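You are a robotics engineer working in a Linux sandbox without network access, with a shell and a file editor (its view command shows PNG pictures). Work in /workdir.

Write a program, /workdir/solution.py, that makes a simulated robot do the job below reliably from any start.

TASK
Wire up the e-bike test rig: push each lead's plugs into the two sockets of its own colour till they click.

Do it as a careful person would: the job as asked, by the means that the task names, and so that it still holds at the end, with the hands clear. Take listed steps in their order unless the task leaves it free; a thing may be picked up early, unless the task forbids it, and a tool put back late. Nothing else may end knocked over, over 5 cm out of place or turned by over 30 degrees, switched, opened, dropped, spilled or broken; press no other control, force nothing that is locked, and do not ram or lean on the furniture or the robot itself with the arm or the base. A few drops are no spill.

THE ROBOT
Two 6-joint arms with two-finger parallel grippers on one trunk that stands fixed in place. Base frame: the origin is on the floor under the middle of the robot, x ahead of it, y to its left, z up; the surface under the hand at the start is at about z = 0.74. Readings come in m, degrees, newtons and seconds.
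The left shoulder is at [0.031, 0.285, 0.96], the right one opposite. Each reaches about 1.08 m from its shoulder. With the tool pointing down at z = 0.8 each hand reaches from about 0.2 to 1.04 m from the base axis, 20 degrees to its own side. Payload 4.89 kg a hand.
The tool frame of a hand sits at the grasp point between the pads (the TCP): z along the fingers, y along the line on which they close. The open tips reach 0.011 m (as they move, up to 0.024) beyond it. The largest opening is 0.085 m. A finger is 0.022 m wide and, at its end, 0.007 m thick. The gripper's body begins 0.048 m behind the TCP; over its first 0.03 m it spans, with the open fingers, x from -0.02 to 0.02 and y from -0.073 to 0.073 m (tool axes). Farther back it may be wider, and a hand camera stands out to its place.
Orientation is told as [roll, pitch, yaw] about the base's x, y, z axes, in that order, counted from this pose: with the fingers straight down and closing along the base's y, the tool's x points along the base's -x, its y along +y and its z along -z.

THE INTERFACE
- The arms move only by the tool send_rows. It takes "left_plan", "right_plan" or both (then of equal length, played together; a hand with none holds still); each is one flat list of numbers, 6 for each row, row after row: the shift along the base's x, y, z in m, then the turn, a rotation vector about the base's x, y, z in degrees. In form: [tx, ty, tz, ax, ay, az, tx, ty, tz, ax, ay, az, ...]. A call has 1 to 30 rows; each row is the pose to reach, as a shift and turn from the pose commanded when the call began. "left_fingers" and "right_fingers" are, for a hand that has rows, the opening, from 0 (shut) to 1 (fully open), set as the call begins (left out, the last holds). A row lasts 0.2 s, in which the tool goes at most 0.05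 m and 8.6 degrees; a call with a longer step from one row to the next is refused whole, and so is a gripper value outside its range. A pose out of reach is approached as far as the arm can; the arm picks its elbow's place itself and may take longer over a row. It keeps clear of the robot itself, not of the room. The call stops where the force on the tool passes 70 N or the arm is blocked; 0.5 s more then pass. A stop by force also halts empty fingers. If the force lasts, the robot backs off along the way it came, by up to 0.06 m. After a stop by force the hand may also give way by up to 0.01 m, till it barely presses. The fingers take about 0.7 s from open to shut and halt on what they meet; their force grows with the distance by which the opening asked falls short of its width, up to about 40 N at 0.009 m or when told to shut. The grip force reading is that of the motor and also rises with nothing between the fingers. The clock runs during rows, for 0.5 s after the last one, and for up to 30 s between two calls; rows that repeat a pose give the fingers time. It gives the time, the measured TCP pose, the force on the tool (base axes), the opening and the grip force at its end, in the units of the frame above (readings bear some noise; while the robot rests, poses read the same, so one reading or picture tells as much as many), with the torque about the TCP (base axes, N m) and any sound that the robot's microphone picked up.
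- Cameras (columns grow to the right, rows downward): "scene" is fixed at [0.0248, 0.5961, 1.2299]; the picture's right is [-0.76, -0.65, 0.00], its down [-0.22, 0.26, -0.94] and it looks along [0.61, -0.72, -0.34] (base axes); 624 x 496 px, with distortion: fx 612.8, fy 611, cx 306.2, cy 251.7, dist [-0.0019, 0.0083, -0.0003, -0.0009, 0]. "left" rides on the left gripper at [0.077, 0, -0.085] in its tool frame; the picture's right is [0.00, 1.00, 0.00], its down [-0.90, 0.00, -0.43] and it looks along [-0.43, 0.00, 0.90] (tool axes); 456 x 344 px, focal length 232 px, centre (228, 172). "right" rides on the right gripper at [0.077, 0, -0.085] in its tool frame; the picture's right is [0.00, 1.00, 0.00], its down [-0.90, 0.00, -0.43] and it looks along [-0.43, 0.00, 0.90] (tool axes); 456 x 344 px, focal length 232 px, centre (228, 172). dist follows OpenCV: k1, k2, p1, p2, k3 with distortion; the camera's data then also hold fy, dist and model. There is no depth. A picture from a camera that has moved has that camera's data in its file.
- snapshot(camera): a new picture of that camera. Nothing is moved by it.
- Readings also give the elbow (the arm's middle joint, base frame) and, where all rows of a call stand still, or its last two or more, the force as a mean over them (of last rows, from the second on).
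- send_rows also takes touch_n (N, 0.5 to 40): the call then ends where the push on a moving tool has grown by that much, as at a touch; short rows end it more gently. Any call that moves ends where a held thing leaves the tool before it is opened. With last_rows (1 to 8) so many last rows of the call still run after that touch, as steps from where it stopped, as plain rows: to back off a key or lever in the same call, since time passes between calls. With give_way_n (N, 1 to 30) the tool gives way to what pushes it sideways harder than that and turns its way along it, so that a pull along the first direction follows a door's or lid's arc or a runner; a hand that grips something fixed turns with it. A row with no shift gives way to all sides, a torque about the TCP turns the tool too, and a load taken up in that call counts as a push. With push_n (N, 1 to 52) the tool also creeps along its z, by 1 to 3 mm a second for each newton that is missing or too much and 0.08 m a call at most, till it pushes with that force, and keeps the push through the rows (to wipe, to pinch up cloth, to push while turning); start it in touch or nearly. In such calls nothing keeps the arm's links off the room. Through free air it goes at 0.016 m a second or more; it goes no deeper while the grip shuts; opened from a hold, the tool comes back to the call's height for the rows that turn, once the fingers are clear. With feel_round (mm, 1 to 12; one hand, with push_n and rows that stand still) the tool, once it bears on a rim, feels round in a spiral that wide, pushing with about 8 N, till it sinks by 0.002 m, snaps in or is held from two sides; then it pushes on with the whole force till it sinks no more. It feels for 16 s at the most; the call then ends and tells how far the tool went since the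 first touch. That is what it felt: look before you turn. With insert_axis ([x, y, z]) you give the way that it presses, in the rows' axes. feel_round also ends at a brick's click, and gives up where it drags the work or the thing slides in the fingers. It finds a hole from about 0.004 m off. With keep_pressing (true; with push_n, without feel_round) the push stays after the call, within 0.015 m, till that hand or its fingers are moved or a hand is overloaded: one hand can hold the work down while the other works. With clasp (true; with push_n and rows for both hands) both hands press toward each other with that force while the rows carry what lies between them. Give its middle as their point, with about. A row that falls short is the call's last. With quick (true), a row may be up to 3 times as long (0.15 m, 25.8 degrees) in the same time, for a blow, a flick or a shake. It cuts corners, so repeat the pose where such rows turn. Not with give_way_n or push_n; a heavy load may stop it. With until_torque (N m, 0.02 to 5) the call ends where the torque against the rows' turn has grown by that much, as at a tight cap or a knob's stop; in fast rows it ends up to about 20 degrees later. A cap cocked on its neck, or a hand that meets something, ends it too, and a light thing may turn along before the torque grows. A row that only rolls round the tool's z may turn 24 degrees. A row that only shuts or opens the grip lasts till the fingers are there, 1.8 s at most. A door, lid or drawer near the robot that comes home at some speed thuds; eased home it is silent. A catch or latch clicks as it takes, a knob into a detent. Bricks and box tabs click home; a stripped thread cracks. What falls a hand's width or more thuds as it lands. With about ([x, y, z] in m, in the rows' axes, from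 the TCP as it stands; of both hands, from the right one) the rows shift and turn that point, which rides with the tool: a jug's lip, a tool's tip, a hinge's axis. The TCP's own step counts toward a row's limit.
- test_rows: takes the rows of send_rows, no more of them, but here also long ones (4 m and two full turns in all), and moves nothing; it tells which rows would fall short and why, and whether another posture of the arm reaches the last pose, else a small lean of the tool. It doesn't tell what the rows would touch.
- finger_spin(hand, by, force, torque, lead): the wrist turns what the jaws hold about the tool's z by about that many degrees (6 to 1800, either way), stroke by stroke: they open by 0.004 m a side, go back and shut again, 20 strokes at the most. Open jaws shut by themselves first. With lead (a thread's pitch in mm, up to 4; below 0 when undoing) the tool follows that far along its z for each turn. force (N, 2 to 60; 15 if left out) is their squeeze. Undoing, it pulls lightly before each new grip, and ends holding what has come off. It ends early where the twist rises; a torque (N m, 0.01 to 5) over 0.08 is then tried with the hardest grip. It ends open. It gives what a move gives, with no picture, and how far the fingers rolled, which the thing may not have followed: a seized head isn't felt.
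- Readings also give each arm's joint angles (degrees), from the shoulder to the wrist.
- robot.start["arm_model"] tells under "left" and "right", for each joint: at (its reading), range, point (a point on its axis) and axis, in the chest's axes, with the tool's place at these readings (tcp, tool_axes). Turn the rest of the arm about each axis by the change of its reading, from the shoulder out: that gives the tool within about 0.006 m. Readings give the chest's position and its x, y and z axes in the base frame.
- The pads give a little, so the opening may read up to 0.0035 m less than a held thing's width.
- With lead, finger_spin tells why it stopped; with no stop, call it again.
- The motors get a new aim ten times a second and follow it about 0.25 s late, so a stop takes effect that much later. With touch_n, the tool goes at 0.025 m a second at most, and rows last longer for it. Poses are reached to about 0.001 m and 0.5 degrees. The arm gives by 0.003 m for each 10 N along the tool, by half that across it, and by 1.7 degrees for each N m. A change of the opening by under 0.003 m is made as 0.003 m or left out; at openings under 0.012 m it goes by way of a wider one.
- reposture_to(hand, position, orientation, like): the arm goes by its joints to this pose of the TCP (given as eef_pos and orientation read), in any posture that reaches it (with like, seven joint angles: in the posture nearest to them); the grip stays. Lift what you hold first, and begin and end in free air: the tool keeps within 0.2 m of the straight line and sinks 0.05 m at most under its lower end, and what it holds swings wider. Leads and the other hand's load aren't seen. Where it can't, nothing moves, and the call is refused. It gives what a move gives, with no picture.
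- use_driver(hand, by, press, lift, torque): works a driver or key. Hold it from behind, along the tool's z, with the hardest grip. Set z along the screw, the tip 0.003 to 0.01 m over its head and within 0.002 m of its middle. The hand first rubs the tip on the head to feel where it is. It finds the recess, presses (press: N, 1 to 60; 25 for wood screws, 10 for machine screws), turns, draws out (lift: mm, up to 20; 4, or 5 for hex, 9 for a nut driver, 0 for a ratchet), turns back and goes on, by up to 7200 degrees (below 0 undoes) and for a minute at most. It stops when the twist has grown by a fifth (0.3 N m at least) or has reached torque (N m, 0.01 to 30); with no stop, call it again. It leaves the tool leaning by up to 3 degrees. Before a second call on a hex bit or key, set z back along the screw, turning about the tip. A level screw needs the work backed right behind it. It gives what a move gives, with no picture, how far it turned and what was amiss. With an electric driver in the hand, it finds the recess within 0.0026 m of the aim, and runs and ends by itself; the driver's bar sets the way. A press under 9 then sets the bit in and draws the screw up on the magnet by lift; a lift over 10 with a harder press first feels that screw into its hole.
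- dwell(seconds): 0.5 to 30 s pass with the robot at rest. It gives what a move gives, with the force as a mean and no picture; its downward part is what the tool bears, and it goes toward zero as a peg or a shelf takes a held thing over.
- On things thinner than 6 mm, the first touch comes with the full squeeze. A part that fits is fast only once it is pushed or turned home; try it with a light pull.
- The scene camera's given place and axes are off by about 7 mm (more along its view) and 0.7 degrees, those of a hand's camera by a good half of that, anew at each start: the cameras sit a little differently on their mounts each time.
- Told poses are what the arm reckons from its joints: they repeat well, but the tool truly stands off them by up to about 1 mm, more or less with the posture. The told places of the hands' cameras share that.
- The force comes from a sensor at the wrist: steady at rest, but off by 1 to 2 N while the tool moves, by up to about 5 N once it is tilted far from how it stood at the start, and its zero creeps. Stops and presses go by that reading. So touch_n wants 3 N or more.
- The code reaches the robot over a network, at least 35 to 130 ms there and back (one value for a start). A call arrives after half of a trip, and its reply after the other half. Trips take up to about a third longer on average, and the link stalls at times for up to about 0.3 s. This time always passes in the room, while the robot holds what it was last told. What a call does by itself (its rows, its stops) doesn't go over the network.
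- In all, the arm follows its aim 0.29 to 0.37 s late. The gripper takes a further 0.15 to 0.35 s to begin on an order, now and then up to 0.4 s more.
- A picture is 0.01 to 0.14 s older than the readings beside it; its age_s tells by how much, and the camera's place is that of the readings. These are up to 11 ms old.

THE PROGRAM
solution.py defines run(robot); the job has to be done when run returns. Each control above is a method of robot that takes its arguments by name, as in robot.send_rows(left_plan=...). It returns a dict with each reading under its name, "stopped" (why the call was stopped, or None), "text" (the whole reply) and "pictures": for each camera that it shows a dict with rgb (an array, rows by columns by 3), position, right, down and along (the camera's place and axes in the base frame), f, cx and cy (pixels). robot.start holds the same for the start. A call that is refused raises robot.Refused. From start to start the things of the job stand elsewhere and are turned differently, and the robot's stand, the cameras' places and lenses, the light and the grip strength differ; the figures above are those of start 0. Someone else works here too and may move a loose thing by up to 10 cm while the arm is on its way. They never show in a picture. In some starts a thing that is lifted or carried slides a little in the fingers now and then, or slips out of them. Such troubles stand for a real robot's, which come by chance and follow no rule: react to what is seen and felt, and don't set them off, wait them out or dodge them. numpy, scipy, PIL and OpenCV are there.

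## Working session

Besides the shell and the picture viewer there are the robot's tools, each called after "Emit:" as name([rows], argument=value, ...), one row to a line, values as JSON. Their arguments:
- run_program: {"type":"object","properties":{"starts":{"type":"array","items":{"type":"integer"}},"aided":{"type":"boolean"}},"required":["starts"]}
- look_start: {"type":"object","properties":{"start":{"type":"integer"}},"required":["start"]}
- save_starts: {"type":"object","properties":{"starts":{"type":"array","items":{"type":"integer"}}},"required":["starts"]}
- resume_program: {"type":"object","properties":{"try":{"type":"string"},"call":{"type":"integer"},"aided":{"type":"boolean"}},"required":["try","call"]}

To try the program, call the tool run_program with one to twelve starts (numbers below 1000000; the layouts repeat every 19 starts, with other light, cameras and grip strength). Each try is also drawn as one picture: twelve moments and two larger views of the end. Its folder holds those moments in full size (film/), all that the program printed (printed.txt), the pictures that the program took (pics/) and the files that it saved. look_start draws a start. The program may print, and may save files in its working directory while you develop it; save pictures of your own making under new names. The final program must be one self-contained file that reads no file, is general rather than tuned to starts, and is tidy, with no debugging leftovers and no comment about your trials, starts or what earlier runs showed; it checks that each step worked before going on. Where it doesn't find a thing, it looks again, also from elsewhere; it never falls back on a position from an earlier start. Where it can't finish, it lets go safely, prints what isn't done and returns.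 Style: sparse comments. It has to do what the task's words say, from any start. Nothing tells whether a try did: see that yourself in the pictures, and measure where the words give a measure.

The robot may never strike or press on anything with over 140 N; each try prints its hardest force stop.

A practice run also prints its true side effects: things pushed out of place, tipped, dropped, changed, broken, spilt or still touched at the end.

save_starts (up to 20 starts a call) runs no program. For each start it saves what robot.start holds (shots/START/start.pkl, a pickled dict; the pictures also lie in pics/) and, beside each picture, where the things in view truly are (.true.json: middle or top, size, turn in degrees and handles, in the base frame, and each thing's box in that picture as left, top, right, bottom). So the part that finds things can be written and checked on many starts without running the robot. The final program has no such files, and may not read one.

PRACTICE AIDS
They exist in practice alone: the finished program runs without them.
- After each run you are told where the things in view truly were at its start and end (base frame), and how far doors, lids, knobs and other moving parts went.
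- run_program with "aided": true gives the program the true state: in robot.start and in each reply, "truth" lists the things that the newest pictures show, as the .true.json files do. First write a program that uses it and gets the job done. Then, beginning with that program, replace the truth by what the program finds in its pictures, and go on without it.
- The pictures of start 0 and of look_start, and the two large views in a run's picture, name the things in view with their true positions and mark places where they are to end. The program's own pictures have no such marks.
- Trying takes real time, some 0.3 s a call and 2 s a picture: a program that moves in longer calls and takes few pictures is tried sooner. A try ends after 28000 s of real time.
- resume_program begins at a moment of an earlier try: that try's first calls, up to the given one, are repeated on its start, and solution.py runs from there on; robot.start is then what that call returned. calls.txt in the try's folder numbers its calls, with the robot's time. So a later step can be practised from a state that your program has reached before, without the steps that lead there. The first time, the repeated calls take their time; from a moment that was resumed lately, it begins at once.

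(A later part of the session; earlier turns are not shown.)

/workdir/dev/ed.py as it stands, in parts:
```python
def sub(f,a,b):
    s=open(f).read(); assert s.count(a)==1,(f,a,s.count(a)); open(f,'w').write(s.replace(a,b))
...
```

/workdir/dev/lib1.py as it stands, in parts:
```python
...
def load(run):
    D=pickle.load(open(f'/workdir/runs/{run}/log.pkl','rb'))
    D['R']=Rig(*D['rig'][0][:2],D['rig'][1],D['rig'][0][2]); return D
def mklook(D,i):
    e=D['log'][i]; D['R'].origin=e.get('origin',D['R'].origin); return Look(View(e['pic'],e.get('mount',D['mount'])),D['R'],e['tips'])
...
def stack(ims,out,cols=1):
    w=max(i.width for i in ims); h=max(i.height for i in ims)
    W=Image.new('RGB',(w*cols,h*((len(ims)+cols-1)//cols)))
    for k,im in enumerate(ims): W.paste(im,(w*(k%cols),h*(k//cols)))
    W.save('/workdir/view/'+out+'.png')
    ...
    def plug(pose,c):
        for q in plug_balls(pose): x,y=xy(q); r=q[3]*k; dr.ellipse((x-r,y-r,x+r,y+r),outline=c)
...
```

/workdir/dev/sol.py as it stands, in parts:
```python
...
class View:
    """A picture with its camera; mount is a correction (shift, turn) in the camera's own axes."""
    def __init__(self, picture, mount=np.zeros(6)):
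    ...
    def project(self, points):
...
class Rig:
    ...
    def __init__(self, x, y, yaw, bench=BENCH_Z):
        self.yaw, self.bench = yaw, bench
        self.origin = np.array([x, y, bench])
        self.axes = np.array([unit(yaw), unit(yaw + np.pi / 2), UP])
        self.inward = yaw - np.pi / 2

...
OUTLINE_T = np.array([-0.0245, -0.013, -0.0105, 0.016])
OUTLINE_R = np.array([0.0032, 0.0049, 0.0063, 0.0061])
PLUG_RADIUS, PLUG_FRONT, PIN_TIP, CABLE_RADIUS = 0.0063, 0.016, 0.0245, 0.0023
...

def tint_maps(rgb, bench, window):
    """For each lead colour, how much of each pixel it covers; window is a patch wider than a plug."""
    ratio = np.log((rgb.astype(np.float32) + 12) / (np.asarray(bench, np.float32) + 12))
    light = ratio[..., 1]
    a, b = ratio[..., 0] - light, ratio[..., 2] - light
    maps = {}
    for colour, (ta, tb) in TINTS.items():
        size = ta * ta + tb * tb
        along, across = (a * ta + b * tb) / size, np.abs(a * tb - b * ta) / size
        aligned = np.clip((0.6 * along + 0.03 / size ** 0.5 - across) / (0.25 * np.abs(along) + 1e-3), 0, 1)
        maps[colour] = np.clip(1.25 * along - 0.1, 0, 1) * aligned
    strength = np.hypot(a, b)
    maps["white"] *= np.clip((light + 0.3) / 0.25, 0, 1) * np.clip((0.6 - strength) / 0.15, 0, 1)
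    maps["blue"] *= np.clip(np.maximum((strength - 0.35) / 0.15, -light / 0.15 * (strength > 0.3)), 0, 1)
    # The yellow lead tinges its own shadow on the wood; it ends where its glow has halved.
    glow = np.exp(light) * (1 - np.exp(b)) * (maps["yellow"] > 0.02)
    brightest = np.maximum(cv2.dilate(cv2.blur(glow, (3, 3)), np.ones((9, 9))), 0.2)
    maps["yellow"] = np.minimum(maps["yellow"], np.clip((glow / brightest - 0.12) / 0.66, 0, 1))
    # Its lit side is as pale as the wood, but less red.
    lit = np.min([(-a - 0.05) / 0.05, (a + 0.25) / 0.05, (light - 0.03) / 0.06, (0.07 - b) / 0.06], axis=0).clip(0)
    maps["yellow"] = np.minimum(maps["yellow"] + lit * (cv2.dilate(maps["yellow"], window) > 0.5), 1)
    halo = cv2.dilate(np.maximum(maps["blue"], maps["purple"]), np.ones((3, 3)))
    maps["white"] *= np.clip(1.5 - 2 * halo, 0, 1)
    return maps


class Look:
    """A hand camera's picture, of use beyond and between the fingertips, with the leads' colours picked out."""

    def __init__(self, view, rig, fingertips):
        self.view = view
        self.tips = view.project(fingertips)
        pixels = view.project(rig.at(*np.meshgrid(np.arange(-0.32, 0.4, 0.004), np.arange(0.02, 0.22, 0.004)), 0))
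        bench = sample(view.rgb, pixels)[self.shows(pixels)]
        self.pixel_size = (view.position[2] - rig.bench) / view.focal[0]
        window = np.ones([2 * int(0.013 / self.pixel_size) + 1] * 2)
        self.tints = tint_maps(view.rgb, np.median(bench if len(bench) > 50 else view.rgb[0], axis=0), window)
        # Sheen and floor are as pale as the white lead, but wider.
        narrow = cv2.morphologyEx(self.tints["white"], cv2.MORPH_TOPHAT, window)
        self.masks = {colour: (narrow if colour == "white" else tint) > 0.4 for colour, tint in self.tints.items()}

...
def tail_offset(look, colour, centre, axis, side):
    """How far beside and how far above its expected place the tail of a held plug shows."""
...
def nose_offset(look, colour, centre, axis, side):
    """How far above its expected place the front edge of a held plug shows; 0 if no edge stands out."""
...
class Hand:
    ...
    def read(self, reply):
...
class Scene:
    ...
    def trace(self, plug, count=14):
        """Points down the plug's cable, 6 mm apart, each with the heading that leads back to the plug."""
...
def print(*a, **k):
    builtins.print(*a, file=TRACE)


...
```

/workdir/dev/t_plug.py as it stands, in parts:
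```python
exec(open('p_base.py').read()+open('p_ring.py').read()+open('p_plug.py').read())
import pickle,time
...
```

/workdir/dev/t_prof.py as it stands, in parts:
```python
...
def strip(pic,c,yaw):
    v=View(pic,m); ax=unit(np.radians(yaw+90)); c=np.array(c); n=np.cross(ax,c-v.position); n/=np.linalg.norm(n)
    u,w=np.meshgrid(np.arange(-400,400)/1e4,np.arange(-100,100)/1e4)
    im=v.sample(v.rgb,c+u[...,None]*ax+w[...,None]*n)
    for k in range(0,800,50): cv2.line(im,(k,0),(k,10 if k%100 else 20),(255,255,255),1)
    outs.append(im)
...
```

View /workdir/view/a.png

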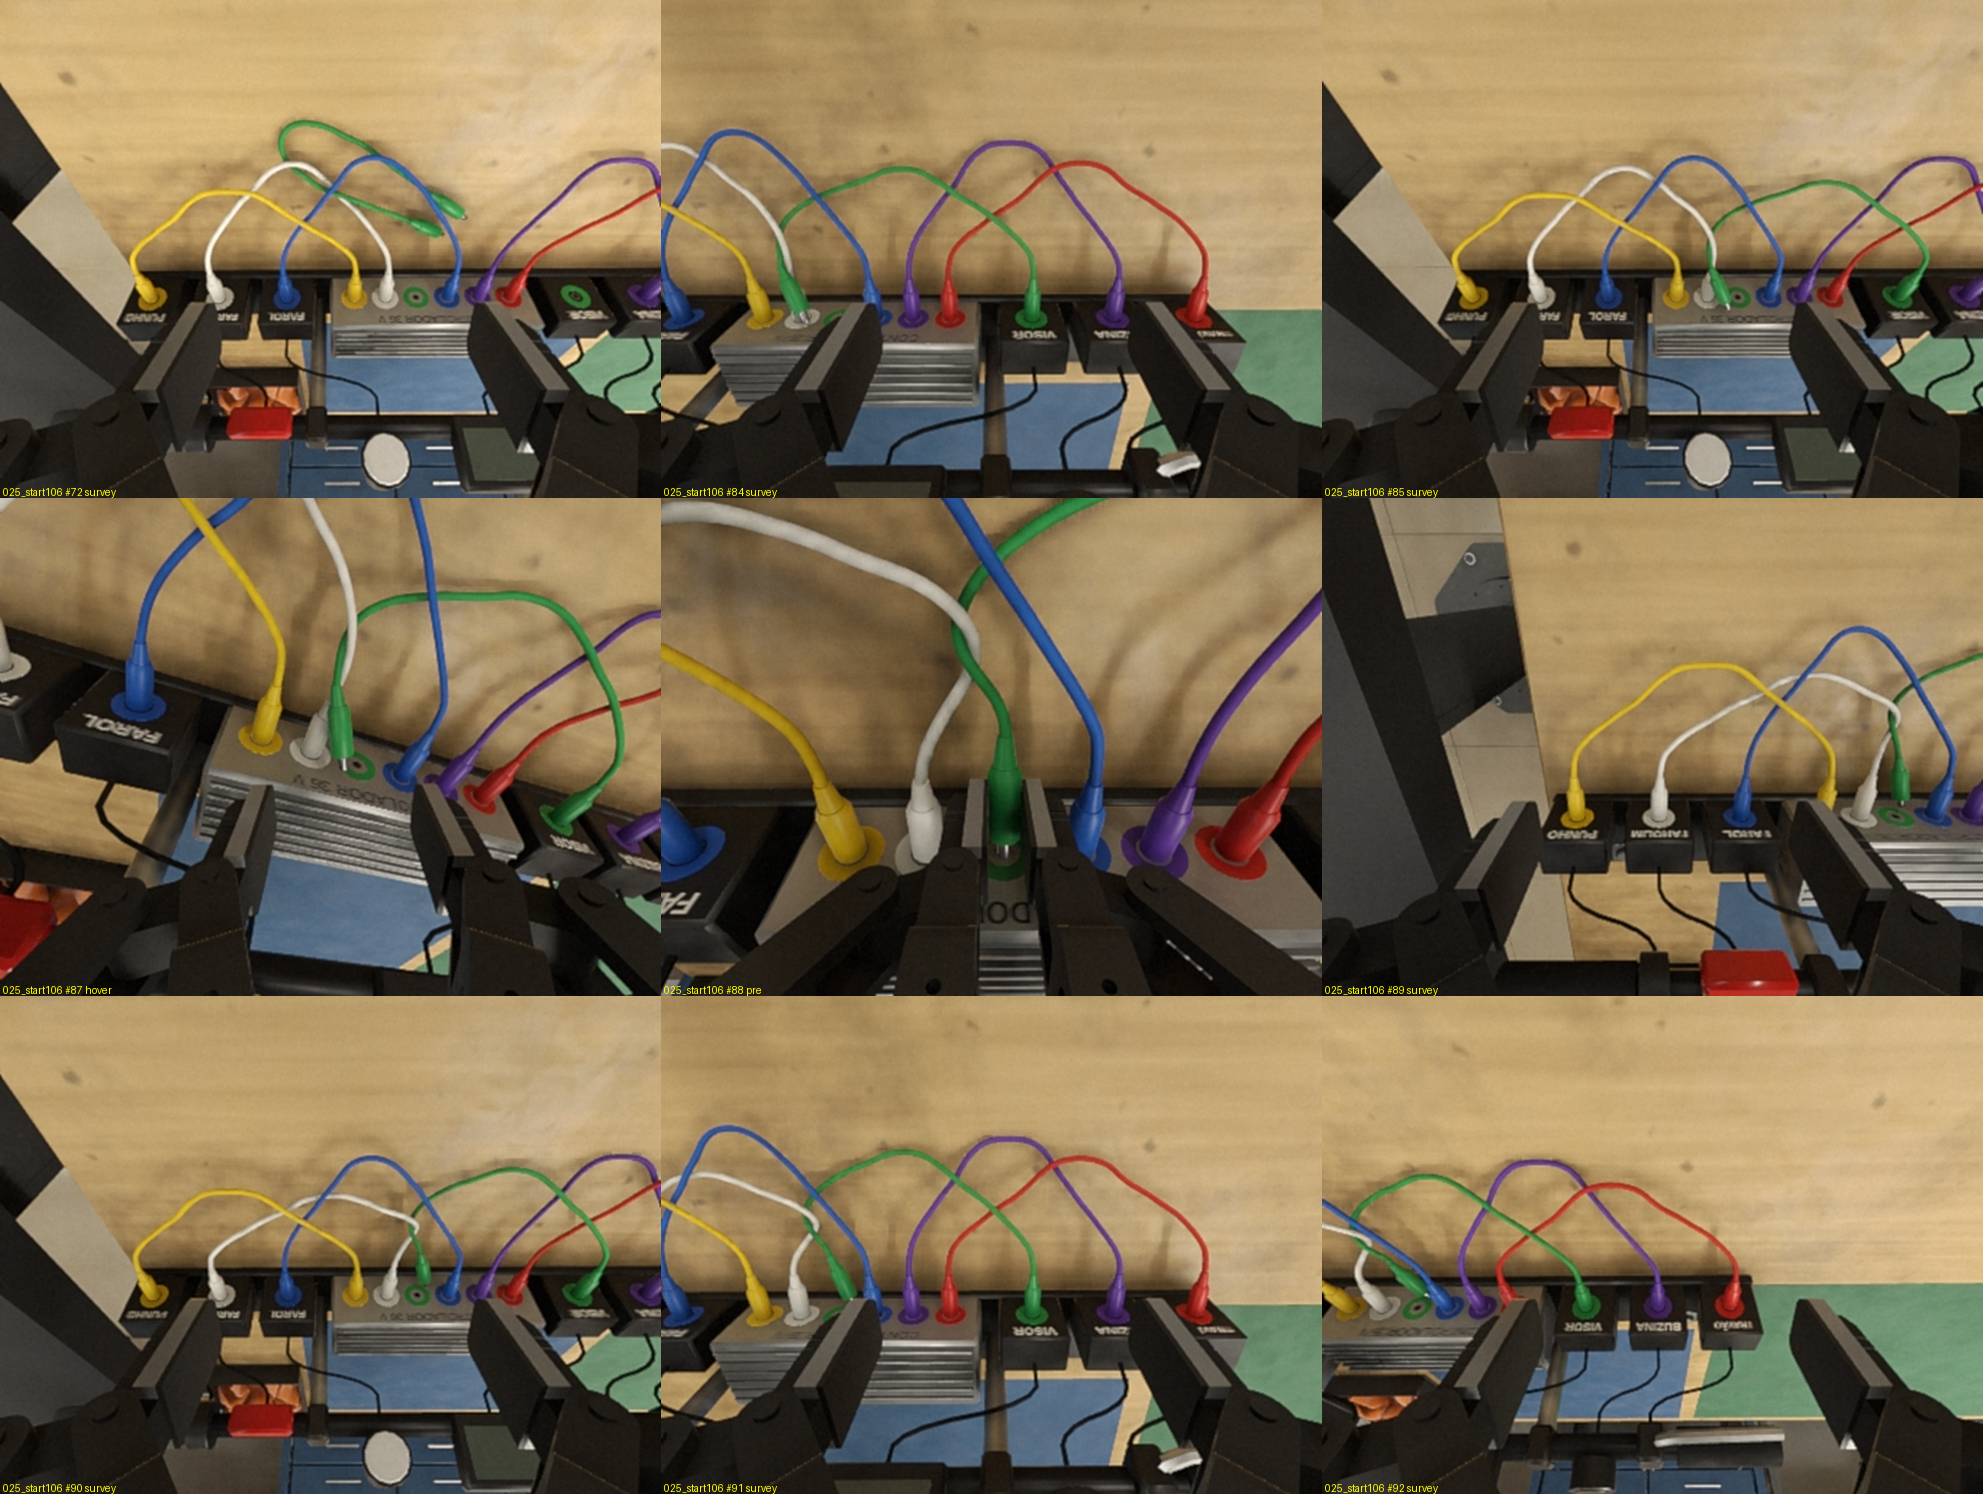

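```bash
cd /workdir/dev; cat > t_tab.py <<'E'
import re,glob,numpy as np
rows=[]
for f in sorted(glob.glob('/workdir/runs/02[35]_*/trace.txt')):
    L=open(f).read().splitlines(); R=[]
    for i,l in enumerate(L):
        m=re.search(r'pre held \[(.*?)\] aside (\S+) up (\S+) nose (\S+)',l)
        if m:
            j=i
            while not re.match(r'   (red|pur|blu|gre|whi|yel)\(',L[j]): j-=1
            k=i+1; out=[]
            while k<len(L) and not L[k].startswith('#'): out.append(L[k].strip()); k+=1
            R.append((f.split('/')[-2][2:],L[j].strip().split(' to ')[0],float(m[2]),float(m[3]),float(m[4]),'; '.join(out)[:130]))
    mt,mn=np.median([r[3] for r in R]),np.median([r[4] for r in R])
    for r in R:
        d=re.match(r'push \| (\S+)',r[5])
        if abs(r[3]-1)>=3 or abs(r[4]-mn)>=1.8 or not d or float(d[1])>21.7: print('%-11s %-30s a%4.1f t%3.0f n%4.1f (med %.0f %.1f) %s'%(r[0],r[1],r[2],r[3],r[4],mt,mn,r[5]))
    rows+=R
print(len(rows),np.std([r[3] for r in rows]),np.std([r[4] for r in rows]))
E
python t_tab.py
```

```text
3_start51   whi(-60,116,6 71/0 0.68)       a-0.2 t -2 n-0.5 (med 0 0.2) push | 19.5 12N  | 18.7 18N  | 14.8 16N snap | 14.0 22N
3_start53   blu(9,59,10 43/-13 0.96)       a-0.2 t -2 n 1.5 (med 1 0.2) push | 17.7 8N snap | 16.5 14N
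3_start54   whi(-124,69,8 41/0 0.95)       a-0.2 t -1 n-2.0 (med 0 1.0) push | 20.3 17N  | 16.4 14N snap | 16.0 21N
3_start54   blu(6,93,6 60/-6 0.92)         a 0.0 t  0 n 4.0 (med 0 1.0) lay down at [-26. 141.  27.]
3_start55   whi(-164,94,8 -46/0 0.97)      a 2.0 t-14 n-1.0 (med 0 0.5) lay down at [-184.  104.   25.]
3_start55   whi(-164,87,8 -37/0 0.98)      a 2.0 t-14 n-1.5 (med 0 0.5) lay down at [-185.   79.   25.]; !! t601 touch F [-1.5, -0.2, 0.5]
3_start56   pur(170,25,8 -1/2 0.89)        a 0.0 t -1 n-1.5 (med 1 0.8) push | 19.1 13N  | 15.0 10N snap | 14.6 19N
3_start56   whi(-133,56,8 33/0 0.92)       a 0.2 t -2 n-1.0 (med 1 0.8) push | 20.3 17N  | 19.0 23N  | 17.4 26N  | 12.7 23N snap
3_start57   pur(239,22,7 43/2 0.84)        a-1.2 t  0 n 1.0 (med 1 1.0) push | 24.1 19N  | 21.3 22N  | 18.3 22N  | 15.3 22N  | 12.9 22N; again 220 width 0.0; again 220 width 0.0
3_start57   pur(232,20,7 37/1 0.85)        a 0.0 t -3 n-1.5 (med 1 1.0) push | 17.6 8N  | 16.1 12N  | 11.9 10N snap
3_start57   blu(7,101,6 63/-7 0.91)        a 0.0 t -1 n 4.5 (med 1 1.0) lay down at [-58. 105.  27.]
3_start58   whi(-181,128,8 -18/0 0.95)     a-0.2 t  0 n-1.0 (med 1 1.0) push | 18.6 12N  | 16.5 15N snap | 16.2 24N
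3_start58   whi(-127,67,8 40/0 0.91)       a 0.0 t -1 n-1.0 (med 1 1.0) push | 18.2 10N  | 16.2 13N snap | 15.9 22N
3_start58   pur(-4,77,10 65/-9 0.88)       a-0.2 t  3 n 1.5 (med 1 1.0) push | 22.8 22N; feel [ 0.263 22.719 -1.414]  [0.8, -22.5, -91.1]: , -14.4, 0.0, 94.1, 79.6, 90.0, -46.2] right_elbow: [-0.0081, -
3_start59   pur(110,25,7 4/0 0.95)         a 0.2 t -2 n 0.5 (med 0 0.5) push | 20.0 16N  | 19.1 21N  | 14.7 16N snap | 14.3 25N
3_start59   pur(160,22,7 -25/1 0.90)       a-0.5 t -2 n-0.5 (med 0 0.5) push | 18.7 10N  | 14.8 10N snap | 14.6 16N
3_start60   yel(-236,57,8 -46/-2 0.88)     a 0.0 t  0 n-1.0 (med 0 1.0) push | 20.8 19N  | 16.6 16N snap | 16.4 25N
3_start60   whi(-205,46,6 14/0 0.97)       a-0.8 t -2 n 0.0 (med 0 1.0) push | 18.4 10N  | 15.7 15N snap | 15.5 23N
3_start60   blu(10,106,6 66/-3 0.95)       a 0.0 t  1 n 3.0 (med 0 1.0) push | 18.3 12N snap | 17.6 17N
3_start68   whi(-178,108,9 -33/0 0.94)     a-1.5 t  0 n-2.0 (med 0 0.5) push | 18.6 14N  | 16.3 16N snap | 15.6 23N
5_start106  whi(-118,37,8 16/0 0.98)       a 0.0 t -1 n-1.5 (med 1 0.8) push | 20.2 15N  | 16.4 13N snap | 15.5 18N
5_start106  gre(-40,31,51 26/2 0.87)       a 0.0 t -3 n 2.0 (med 1 0.8) push | 22.0 20N  | 21.4 26N  | 19.8 31N  | 17.8 33N  | 14.6 32N  | 11.1 30N; again -16 width 0.0; again -16 width 0.0
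5_start65   gre(-18,94,8 -54/-5 0.93)      a 0.0 t -4 n 2.0 (med 0 1.0) push | 21.9 19N  | 19.7 22N  | 17.8 24N  | 14.9 25N  | 12.7 26N; again -16 width 12.9; push | 22.3 9N  | 21.5 15N  | 18.6 16N snap
5_start65   whi(-101,48,7 23/0 0.93)       a 0.0 t -1 n-1.0 (med 0 1.0) push | 20.6 16N  | 16.4 14N snap | 15.7 20N
5_start67   whi(-212,50,7 5/-1 0.98)       a 1.0 t-14 n 0.0 (med -1 0.0) lay down at [-242.   53.   26.]
5_start67   whi(-242,47,9 -5/-10 0.99)     a 1.8 t-14 n 0.5 (med -1 0.0) lay down at [-289.   57.   25.]; !! t202 touch F [-0.4, 0.1, 0.3]
5_start67   whi(-291,53,10 -23/-10 0.98)   a 2.0 t-14 n-0.5 (med -1 0.0) lay down at [-247.   56.   25.]; !! t248 touch F [0.0, 0.1, -0.1]
5_start67   whi(-167,40,7 11/-3 0.95)      a-3.3 t-14 n-0.5 (med -1 0.0) lay down at [-200.   55.   26.]
5_start67   whi(-200,50,8 -3/-6 0.96)      a-2.8 t-11 n 0.0 (med -1 0.0) lay down at [-180.   54.   25.]
5_start67   whi(-180,49,8 1/-7 0.96)       a-0.8 t -4 n 0.0 (med -1 0.0) push | 18.7 10N  | 16.0 11N snap | 15.8 20N
5_start67   whi(-192,23,7 -18/-9 0.97)     a 0.2 t  9 n 0.0 (med -1 0.0) lay down at [-189.   89.   26.]
5_start67   whi(-198,82,8 -47/-4 0.94)     a 2.5 t-12 n 0.0 (med -1 0.0) lay down at [-172.  160.   25.]
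5_start67   whi(-179,160,7 -78/0 0.96)     a 2.3 t-14 n-1.0 (med -1 0.0) lay down at [-142.  161.   25.]
5_start67   whi(-163,156,7 -75/0 0.96)     a 2.8 t-14 n-0.5 (med -1 0.0) lay down at [-122.  161.   25.]
5_start67   whi(-163,155,7 -75/0 0.94)     a 2.5 t-14 n-1.5 (med -1 0.0) lay down at [-122.  161.   25.]
5_start67   whi(-162,155,8 -75/0 0.95)     a 0.8 t -2 n-0.5 (med -1 0.0) push | 21.1 20N  | 20.5 27N  | 18.9 33N  | 16.3 34N  | 12.3 32N snap
5_start69   whi(-153,38,7 19/0 0.98)       a 0.5 t -2 n-1.0 (med 0 0.2) push | 17.5 9N snap | 16.1 15N
5_start70   whi(-61,116,8 72/0 0.80)       a 0.2 t -1 n-1.5 (med 1 0.5) push | 20.1 15N  | 16.0 11N snap | 15.8 20N
5_start70   blu(29,36,6 -12/0 0.98)        a-0.5 t -1 n 0.0 (med 1 0.5) push | 21.9 20N  | 19.5 22N  | 16.5 21N  | 13.6 21N  | 10.7 21N; again -150 width 12.5; push | 22.4 8N  | 22.2 16N  | 21.9 24N  | 
5_start70   gre(24,70,12 -69/-19 0.92)     a 0.2 t -2 n 1.0 (med 1 0.5) push | 18.6 9N  | 15.6 9N snap | 15.2 16N
5_start87   gre(19,106,8 84/-0 0.90)       a 0.0 t -5 n-1.0 (med 0 0.5) push | 23.1 23N; !! t704 stopped in row 2 (left hand): it sank and bears again, or is held from two sides; the commanded pose is n
5_start87   gre(2,44,12 15/-23 0.89)       a 0.0 t -3 n 0.0 (med 0 0.5) push | 19.7 14N  | 15.8 11N snap | 15.4 20N
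303 2.8762825934844267 0.9201175711846813
```

```bash
cd /workdir/dev; cat > t_w.py <<'E'
from lib1 import *
ims=[]
for a in sys.argv[1:]:
    run,ks=a.split(':'); D=load(run); idx=[i for i,e in enumerate(D['log']) if e['tag']=='pre' and e['colour']=='white']
    for k in map(int,ks.split(',')):
        i=idx[k]; e=D['log'][i]; l=mklook(D,i); R=D['R']; c=e['p']+e['R']@e['held']
        box=(178,130,278,280); im=Image.fromarray(l.view.rgb).crop(box).resize((300,450),Image.LANCZOS); dr=ImageDraw.Draw(im)
        t=np.arange(-0.029,0.016,0.002); r=np.interp(t,np.r_[OUTLINE_T[0]-0.001,OUTLINE_T],np.r_[CABLE_RADIUS,OUTLINE_R])
        for sg in (1,-1):
            for u,v in l.view.project(c+np.outer(t,-R.axes[1])+sg*np.outer(r,e['R'][:,1])): x,y=(u+.5-box[0])*3,(v+.5-box[1])*3; dr.ellipse((x-1,y-1,x+1,y+1),fill=(255,0,0))
        dr.text((2,2),'%s #%d %s'%(run,i,(tail_offset(l,'white',c,-R.axes[1],e['R'][:,1])*1e3).round(1)),fill=(0,0,255))
        ims+=[im,Image.fromarray((l.tints['white']*255).astype(np.uint8)).convert('RGB').crop(box).resize((300,450))]
stack(ims,'a',6)
E
python t_w.py 025_start67:0,1,3,5,6,8,11 023_start55:0,1
```

```text
(no output)
```

View /workdir/view/a.png

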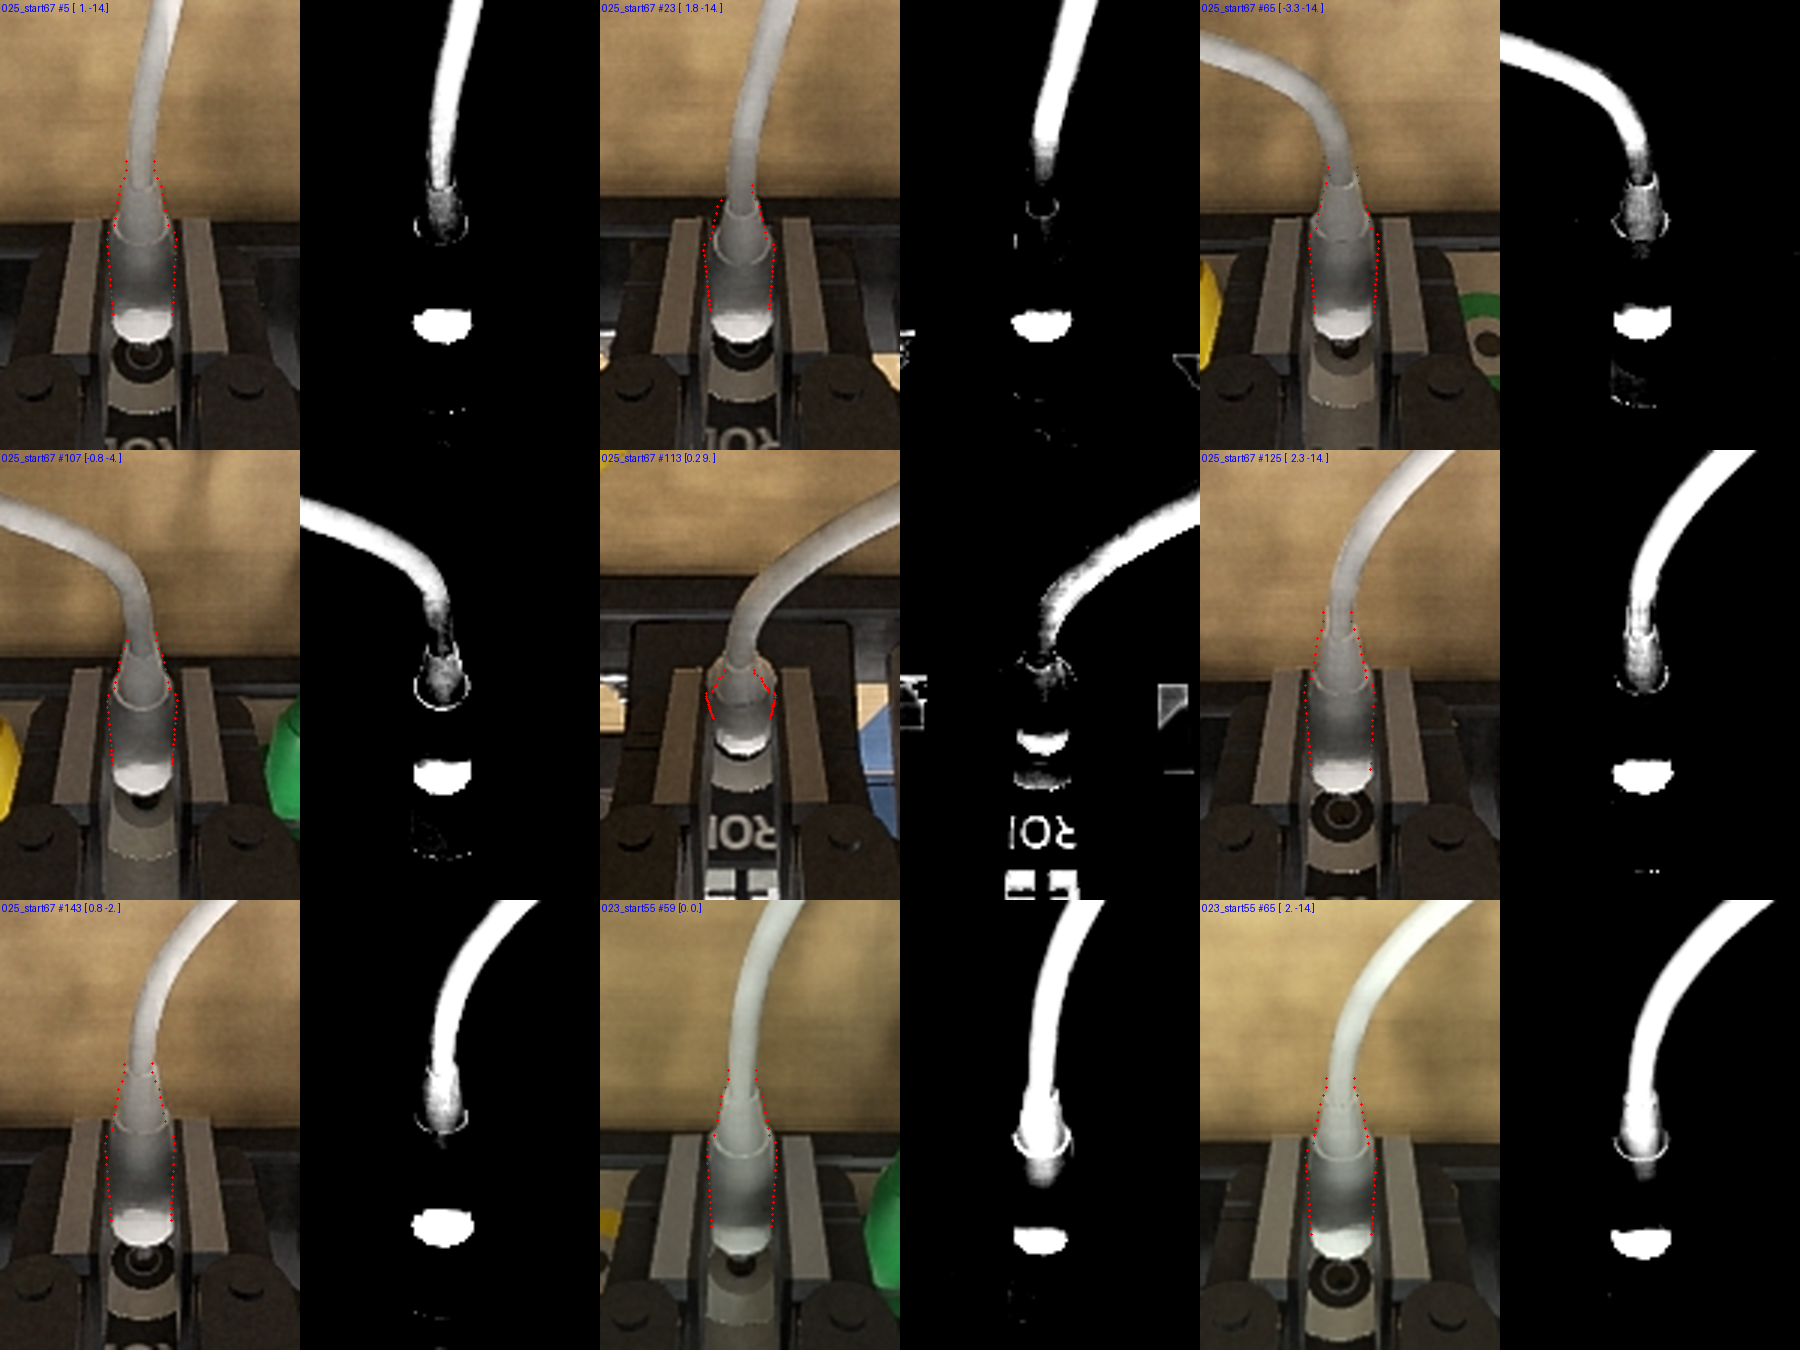

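```bash
cd /workdir/dev; cp sol.py sol_old.py; python - <<'E'
from ed import *
sub('p_plug.py','''def tint_maps(rgb, bench, window):
    """For each lead colour, how much of each pixel it covers; window is a patch wider than a plug."""''','''def tint_maps(rgb, bench, window, shade):
    """For each lead colour, how much of each pixel it covers; window is a patch wider than a plug."""''')
sub('p_plug.py','np.clip((light + 0.3) / 0.25, 0, 1)','np.clip((light + shade) / 0.25, 0, 1)')
sub('p_plug.py','def __init__(self, view, rig, fingertips):','def __init__(self, view, rig, fingertips, shade=0.3):')
sub('p_plug.py','''        self.tints = tint_maps(view.rgb, np.median(bench if len(bench) > 50 else view.rgb[0], axis=0), window)
''','''        wood = np.median(bench if len(bench) > 50 else view.rgb[0], axis=0)
        self.tints = tint_maps(view.rgb, wood, window, shade)
''')
E
python build.py; cat > t_w2.py <<'E'
from lib1 import *
rows=[]
for f in sorted(glob.glob('/workdir/runs/02[035]_start*/log.pkl')):
    run=f.split('/')[-2]; D=load(run); L=D['log']; R=D['R']
    for i,e in enumerate(L):
        if e['tag']=='pre' and e['colour']=='white':
            R.origin=e['origin']; c=e['p']+e['R']@e['held']; r=[]
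            for sh in (0.3,0.6,0.9,1.2):
                l=Look(View(e['pic'],e['mount']),R,e['tips'],sh)
                r+=[*tail_offset(l,'white',c,-R.axes[1],e['R'][:,1]),nose_offset(l,'white',c,-R.axes[1],e['R'][:,1])]
            r=np.array(r)*1e3; rows.append(r)
            if np.abs(r[1::3]).max()>3 or np.abs(r[2::3]).max()>2.5: print(run,i,' | '.join('%4.1f %3.0f %4.1f'%tuple(x) for x in r.reshape(-1,3)))
rows=np.array(rows); print(len(rows)); print(np.median(rows,0).reshape(-1,3)); print(np.percentile(np.abs(rows),[80,90],axis=0).reshape(2,-1,3))
E
python t_w2.py
```

```text
1547 lines
023_start55 65  2.0 -14 -1.0 |  0.2   0 -0.5 |  0.0   0 -0.5 |  0.0   0 -0.5
023_start55 77  2.0 -14 -1.5 |  0.2  -1 -1.0 |  0.2   0 -1.0 |  0.2  -1 -0.5
025_start67 5  1.0 -14  0.0 |  0.0   1  0.0 |  0.0   0  0.5 |  0.0   1  0.5
025_start67 23  1.8 -14  0.5 |  0.2  -1  0.5 |  0.5   1  1.0 |  0.5   0  1.0
025_start67 29  2.0 -14 -0.5 |  0.8   0 -0.5 |  0.8   0  0.0 |  0.8   0  0.0
025_start67 65 -3.3 -14 -0.5 | -0.5  -1  0.0 | -0.5  -1  0.5 | -0.5  -1  0.5
025_start67 83 -2.8 -11  0.0 | -0.2  -1  0.0 | -0.2  -1  0.5 | -0.2  -1  0.5
025_start67 107 -0.8  -4  0.0 |  0.0  -1  0.5 |  0.0  -1  0.5 |  0.0  -1  0.5
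025_start67 113  0.2   9  0.0 |  0.0  -4  0.0 |  0.2  -4  0.0 |  0.0  -4  0.0
025_start67 119  2.5 -12  0.0 |  0.2   0  0.0 |  0.2   0  0.5 |  0.2   1  0.5
025_start67 125  2.3 -14 -1.0 |  0.5   0 -1.0 |  0.5   0 -0.5 |  0.5   0 -0.5
025_start67 131  2.8 -14 -0.5 |  0.5   0 -0.5 |  0.5   0 -0.5 |  0.5   0  0.0
025_start67 137  2.5 -14 -1.5 |  0.5  -1 -1.0 |  0.5   0 -1.0 |  0.5   0 -0.5
84
[[ 0.   0.  -0.5]
 [ 0.   0.  -0.5]
 [ 0.   0.   0. ]
 [ 0.  -1.   0. ]]
[[[ 0.75  2.    1.  ]
  [ 0.5   1.    0.5 ]
  [ 0.5   1.    0.5 ]
  [ 0.5   1.    0.5 ]]

 [[ 2.   13.4   1.35]
  [ 0.5   1.    1.  ]
  [ 0.5   1.    1.  ]
  [ 0.5   1.7   1.  ]]]
```

```bash
cd /workdir/dev; ls ../runs | awk -F_ '{print $1}' | uniq -c | tr '\n' ' '; cat t_nose.py | head -40; grep -h "pre held" ../runs/019_*/trace.txt | head -5
```

```text
      1 002       1 003       1 004       6 005       1 006       4 007       1 008       1 009       4 010       1 011       1 012       4 013      12 014      12 015       1 016       1 017       1 018       8 019      12 020       1 021       1 022      12 023       1 024      12 025 from lib1 import *
def nose_offset(look, colour, centre, axis, side):
    up=np.cross(axis,side); ups=np.arange(-12,13)*0.0005
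    arc=np.radians(np.arange(50,131,10))[:,None]
    rim=centre+PLUG_FRONT*axis+OUTLINE_R[-1]*(np.cos(arc)*side+np.sin(arc)*up)+ups[:,None,None]*up
    inner,outer=(look.view.sample(look.tints[colour],rim+g*axis).mean(-1) for g in (-0.0012,0.0012))
    k=(inner-outer).argmax()
    return ups[k],(inner-outer)[k],(inner-outer)[9:16].max()
if __name__=='__main__':
  rows=[]
  for f in sorted(glob.glob('/workdir/runs/015*/log.pkl')+glob.glob('/workdir/runs/019*/log.pkl')+glob.glob('/workdir/runs/02*/log.pkl')):
    run=f.split('/')[-2]; D=load(run); rig=D['R']
    L=open(f.replace('log.pkl','trace.txt')).read().splitlines(); P=[k for k,l in enumerate(L) if 'pre held' in l]
    for k,i in zip(P,[i for i,e in enumerate(D['log']) if e['tag']=='pre']):
        e=D['log'][i]; look=mklook(D,i); c=e['p']+e['R']@e['held']; ax=-rig.axes[1]; sd=e['R'][:,1]
        n=nose_offset(look,e['colour'],c,ax,sd); t=tail_offset(look,e['colour'],c,ax,sd)
        rows.append((run,i,e['colour'],n[0]*1e3,n[1],n[2],t[1]*1e3,L[k].strip()[8:],L[k+1].strip()[:60]))
  pickle.dump(rows,open('nose.pkl','wb'))
  a=np.array([r[3:7] for r in rows]); print(len(a)); print(np.percentile(a,[0,1,5,25,50,75,95,99,100],axis=0).T)
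  for r in rows:
    if abs(r[3])>2.4 or r[4]<0.3 or 'snap' not in r[8] and 'push' in r[8] and r[8].count('|')<2: print('%s:%d %s nose %.1f q %.2f q0 %.2f tail %.0f | %s | %s'%r)
   pre held [-0.5  0.  21.1] aside 0.8 up 0 true [-0.3  0.2 21.3] tilt 89
   pre held [ 0.2  0.  20.9] aside -0.2 up 1 true [-1.3  0.2 21.3] tilt 93
   pre held [ 0.2  0.  22.4] aside 0.2 up 2 true [-2.   0.2 22.8] tilt 91
   pre held [-0.9  0.  18.7] aside 0.5 up -1 true [-2.1  0.4 21.1] tilt 90
   pre held [-0.2  0.  20.1] aside 0.0 up 0 true [-1.6  0.8 20.7] tilt 90
```

```bash
cd /workdir/dev; cat > t_tilt.py <<'E'
from lib1 import *
rows=[]
for f in sorted(glob.glob('/workdir/runs/01[3459]_start*/log.pkl')):
    run=f.split('/')[-2]; D=load(run); L=D['log']; R=D['R']
    for i,e in enumerate(L):
        if e['tag']=='pre' and e.get('truth') and 'held' in e:
            T=[t for t in e['truth'] if t['name']==e['colour']+' plug']
            if not T: continue
            t=min(T,key=lambda t:np.linalg.norm(np.array(t['centre'])-e['p']))
            R.origin=e.get('origin',R.origin); c=e['p']+e['R']@e['held']
            if np.linalg.norm(t['centre']-c)>0.02 or t.get('tilt') is None: continue
            l=Look(View(e['pic'],e.get('mount',D['mount'])),R,e['tips'],0.9)
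            a,tl=tail_offset(l,e['colour'],c,-R.axes[1],e['R'][:,1]); n=nose_offset(l,e['colour'],c,-R.axes[1],e['R'][:,1])
            off=R.axes@(t['centre']-c)*1e3
            rows.append((tl*1e3,n*1e3,t['tilt']-90,-off[1],off[2]+(R.bench-0.74)*1e3))
            if abs(t['tilt']-90)>=5 or abs(n-tl)>0.003: print(run,i,e['colour'],'tail %.0f nose %.1f | tilt %.0f fwd %.1f up %.1f'%rows[-1])
A=np.array(rows); print(len(A),A.mean(0).round(2),A.std(0).round(2)); np.save('/tmp/tilt.npy',A)
ok=np.abs(A[:,2])<25
X=np.c_[A[ok,2:],np.ones(ok.sum())]
for k,nm in ((0,'tail'),(1,'nose')):
    w=np.linalg.lstsq(X,A[ok,k],rcond=None)[0]; print(nm,w.round(2),'res',(A[ok,k]-X@w).std().round(2))
X=np.c_[A[ok,:2],np.ones(ok.sum())]
for nm,y in (('tilt',A[ok,2]),('pin',A[ok,4]+24.5*np.radians(A[ok,2]))):
    w=np.linalg.lstsq(X,y,rcond=None)[0]; print(nm,w.round(2),'sd',y.std().round(2),'res',(y-X@w).std().round(2))
E
python t_tilt.py
```

```text
013_start2 71 green tail -3 nose 2.0 | tilt 6 fwd 0.1 up -0.5
014_start11 90 green tail -1 nose 2.5 | tilt 3 fwd 2.8 up 0.1
014_start15 23 blue tail -7 nose 4.0 | tilt 20 fwd -0.4 up -0.1
014_start15 29 blue tail -6 nose -0.5 | tilt 17 fwd 0.8 up -4.1
014_start16 90 blue tail -1 nose 2.5 | tilt 2 fwd 3.4 up 1.0
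015_start22 77 blue tail 0 nose 3.5 | tilt 7 fwd 2.8 up 0.9
015_start33 83 blue tail -1 nose 3.5 | tilt 4 fwd 2.0 up 0.8
015_start34 35 blue tail -3 nose 1.5 | tilt 1 fwd 1.5 up -0.1
019_start24 59 blue tail -3 nose 1.0 | tilt 0 fwd 2.0 up -1.0
019_start25 100 blue tail 0 nose -3.0 | tilt -8 fwd 3.3 up -7.5
019_start27 73 blue tail -2 nose 0.0 | tilt 7 fwd -1.3 up -1.0
019_start29 127 green tail 3 nose -0.5 | tilt 0 fwd 1.0 up -0.2
372 [ 0.19  0.68  0.46  0.97 -0.16] [1.29 0.88 1.73 0.9  0.72]
tail [-0.25  0.27  0.64  0.15] res 1.11
nose [0.16 0.28 0.71 0.45] res 0.64
tilt [-0.68  0.96 -0.06] sd 1.73 res 1.42
pin [-0.2   0.81 -0.48] sd 1.03 res 0.79
```

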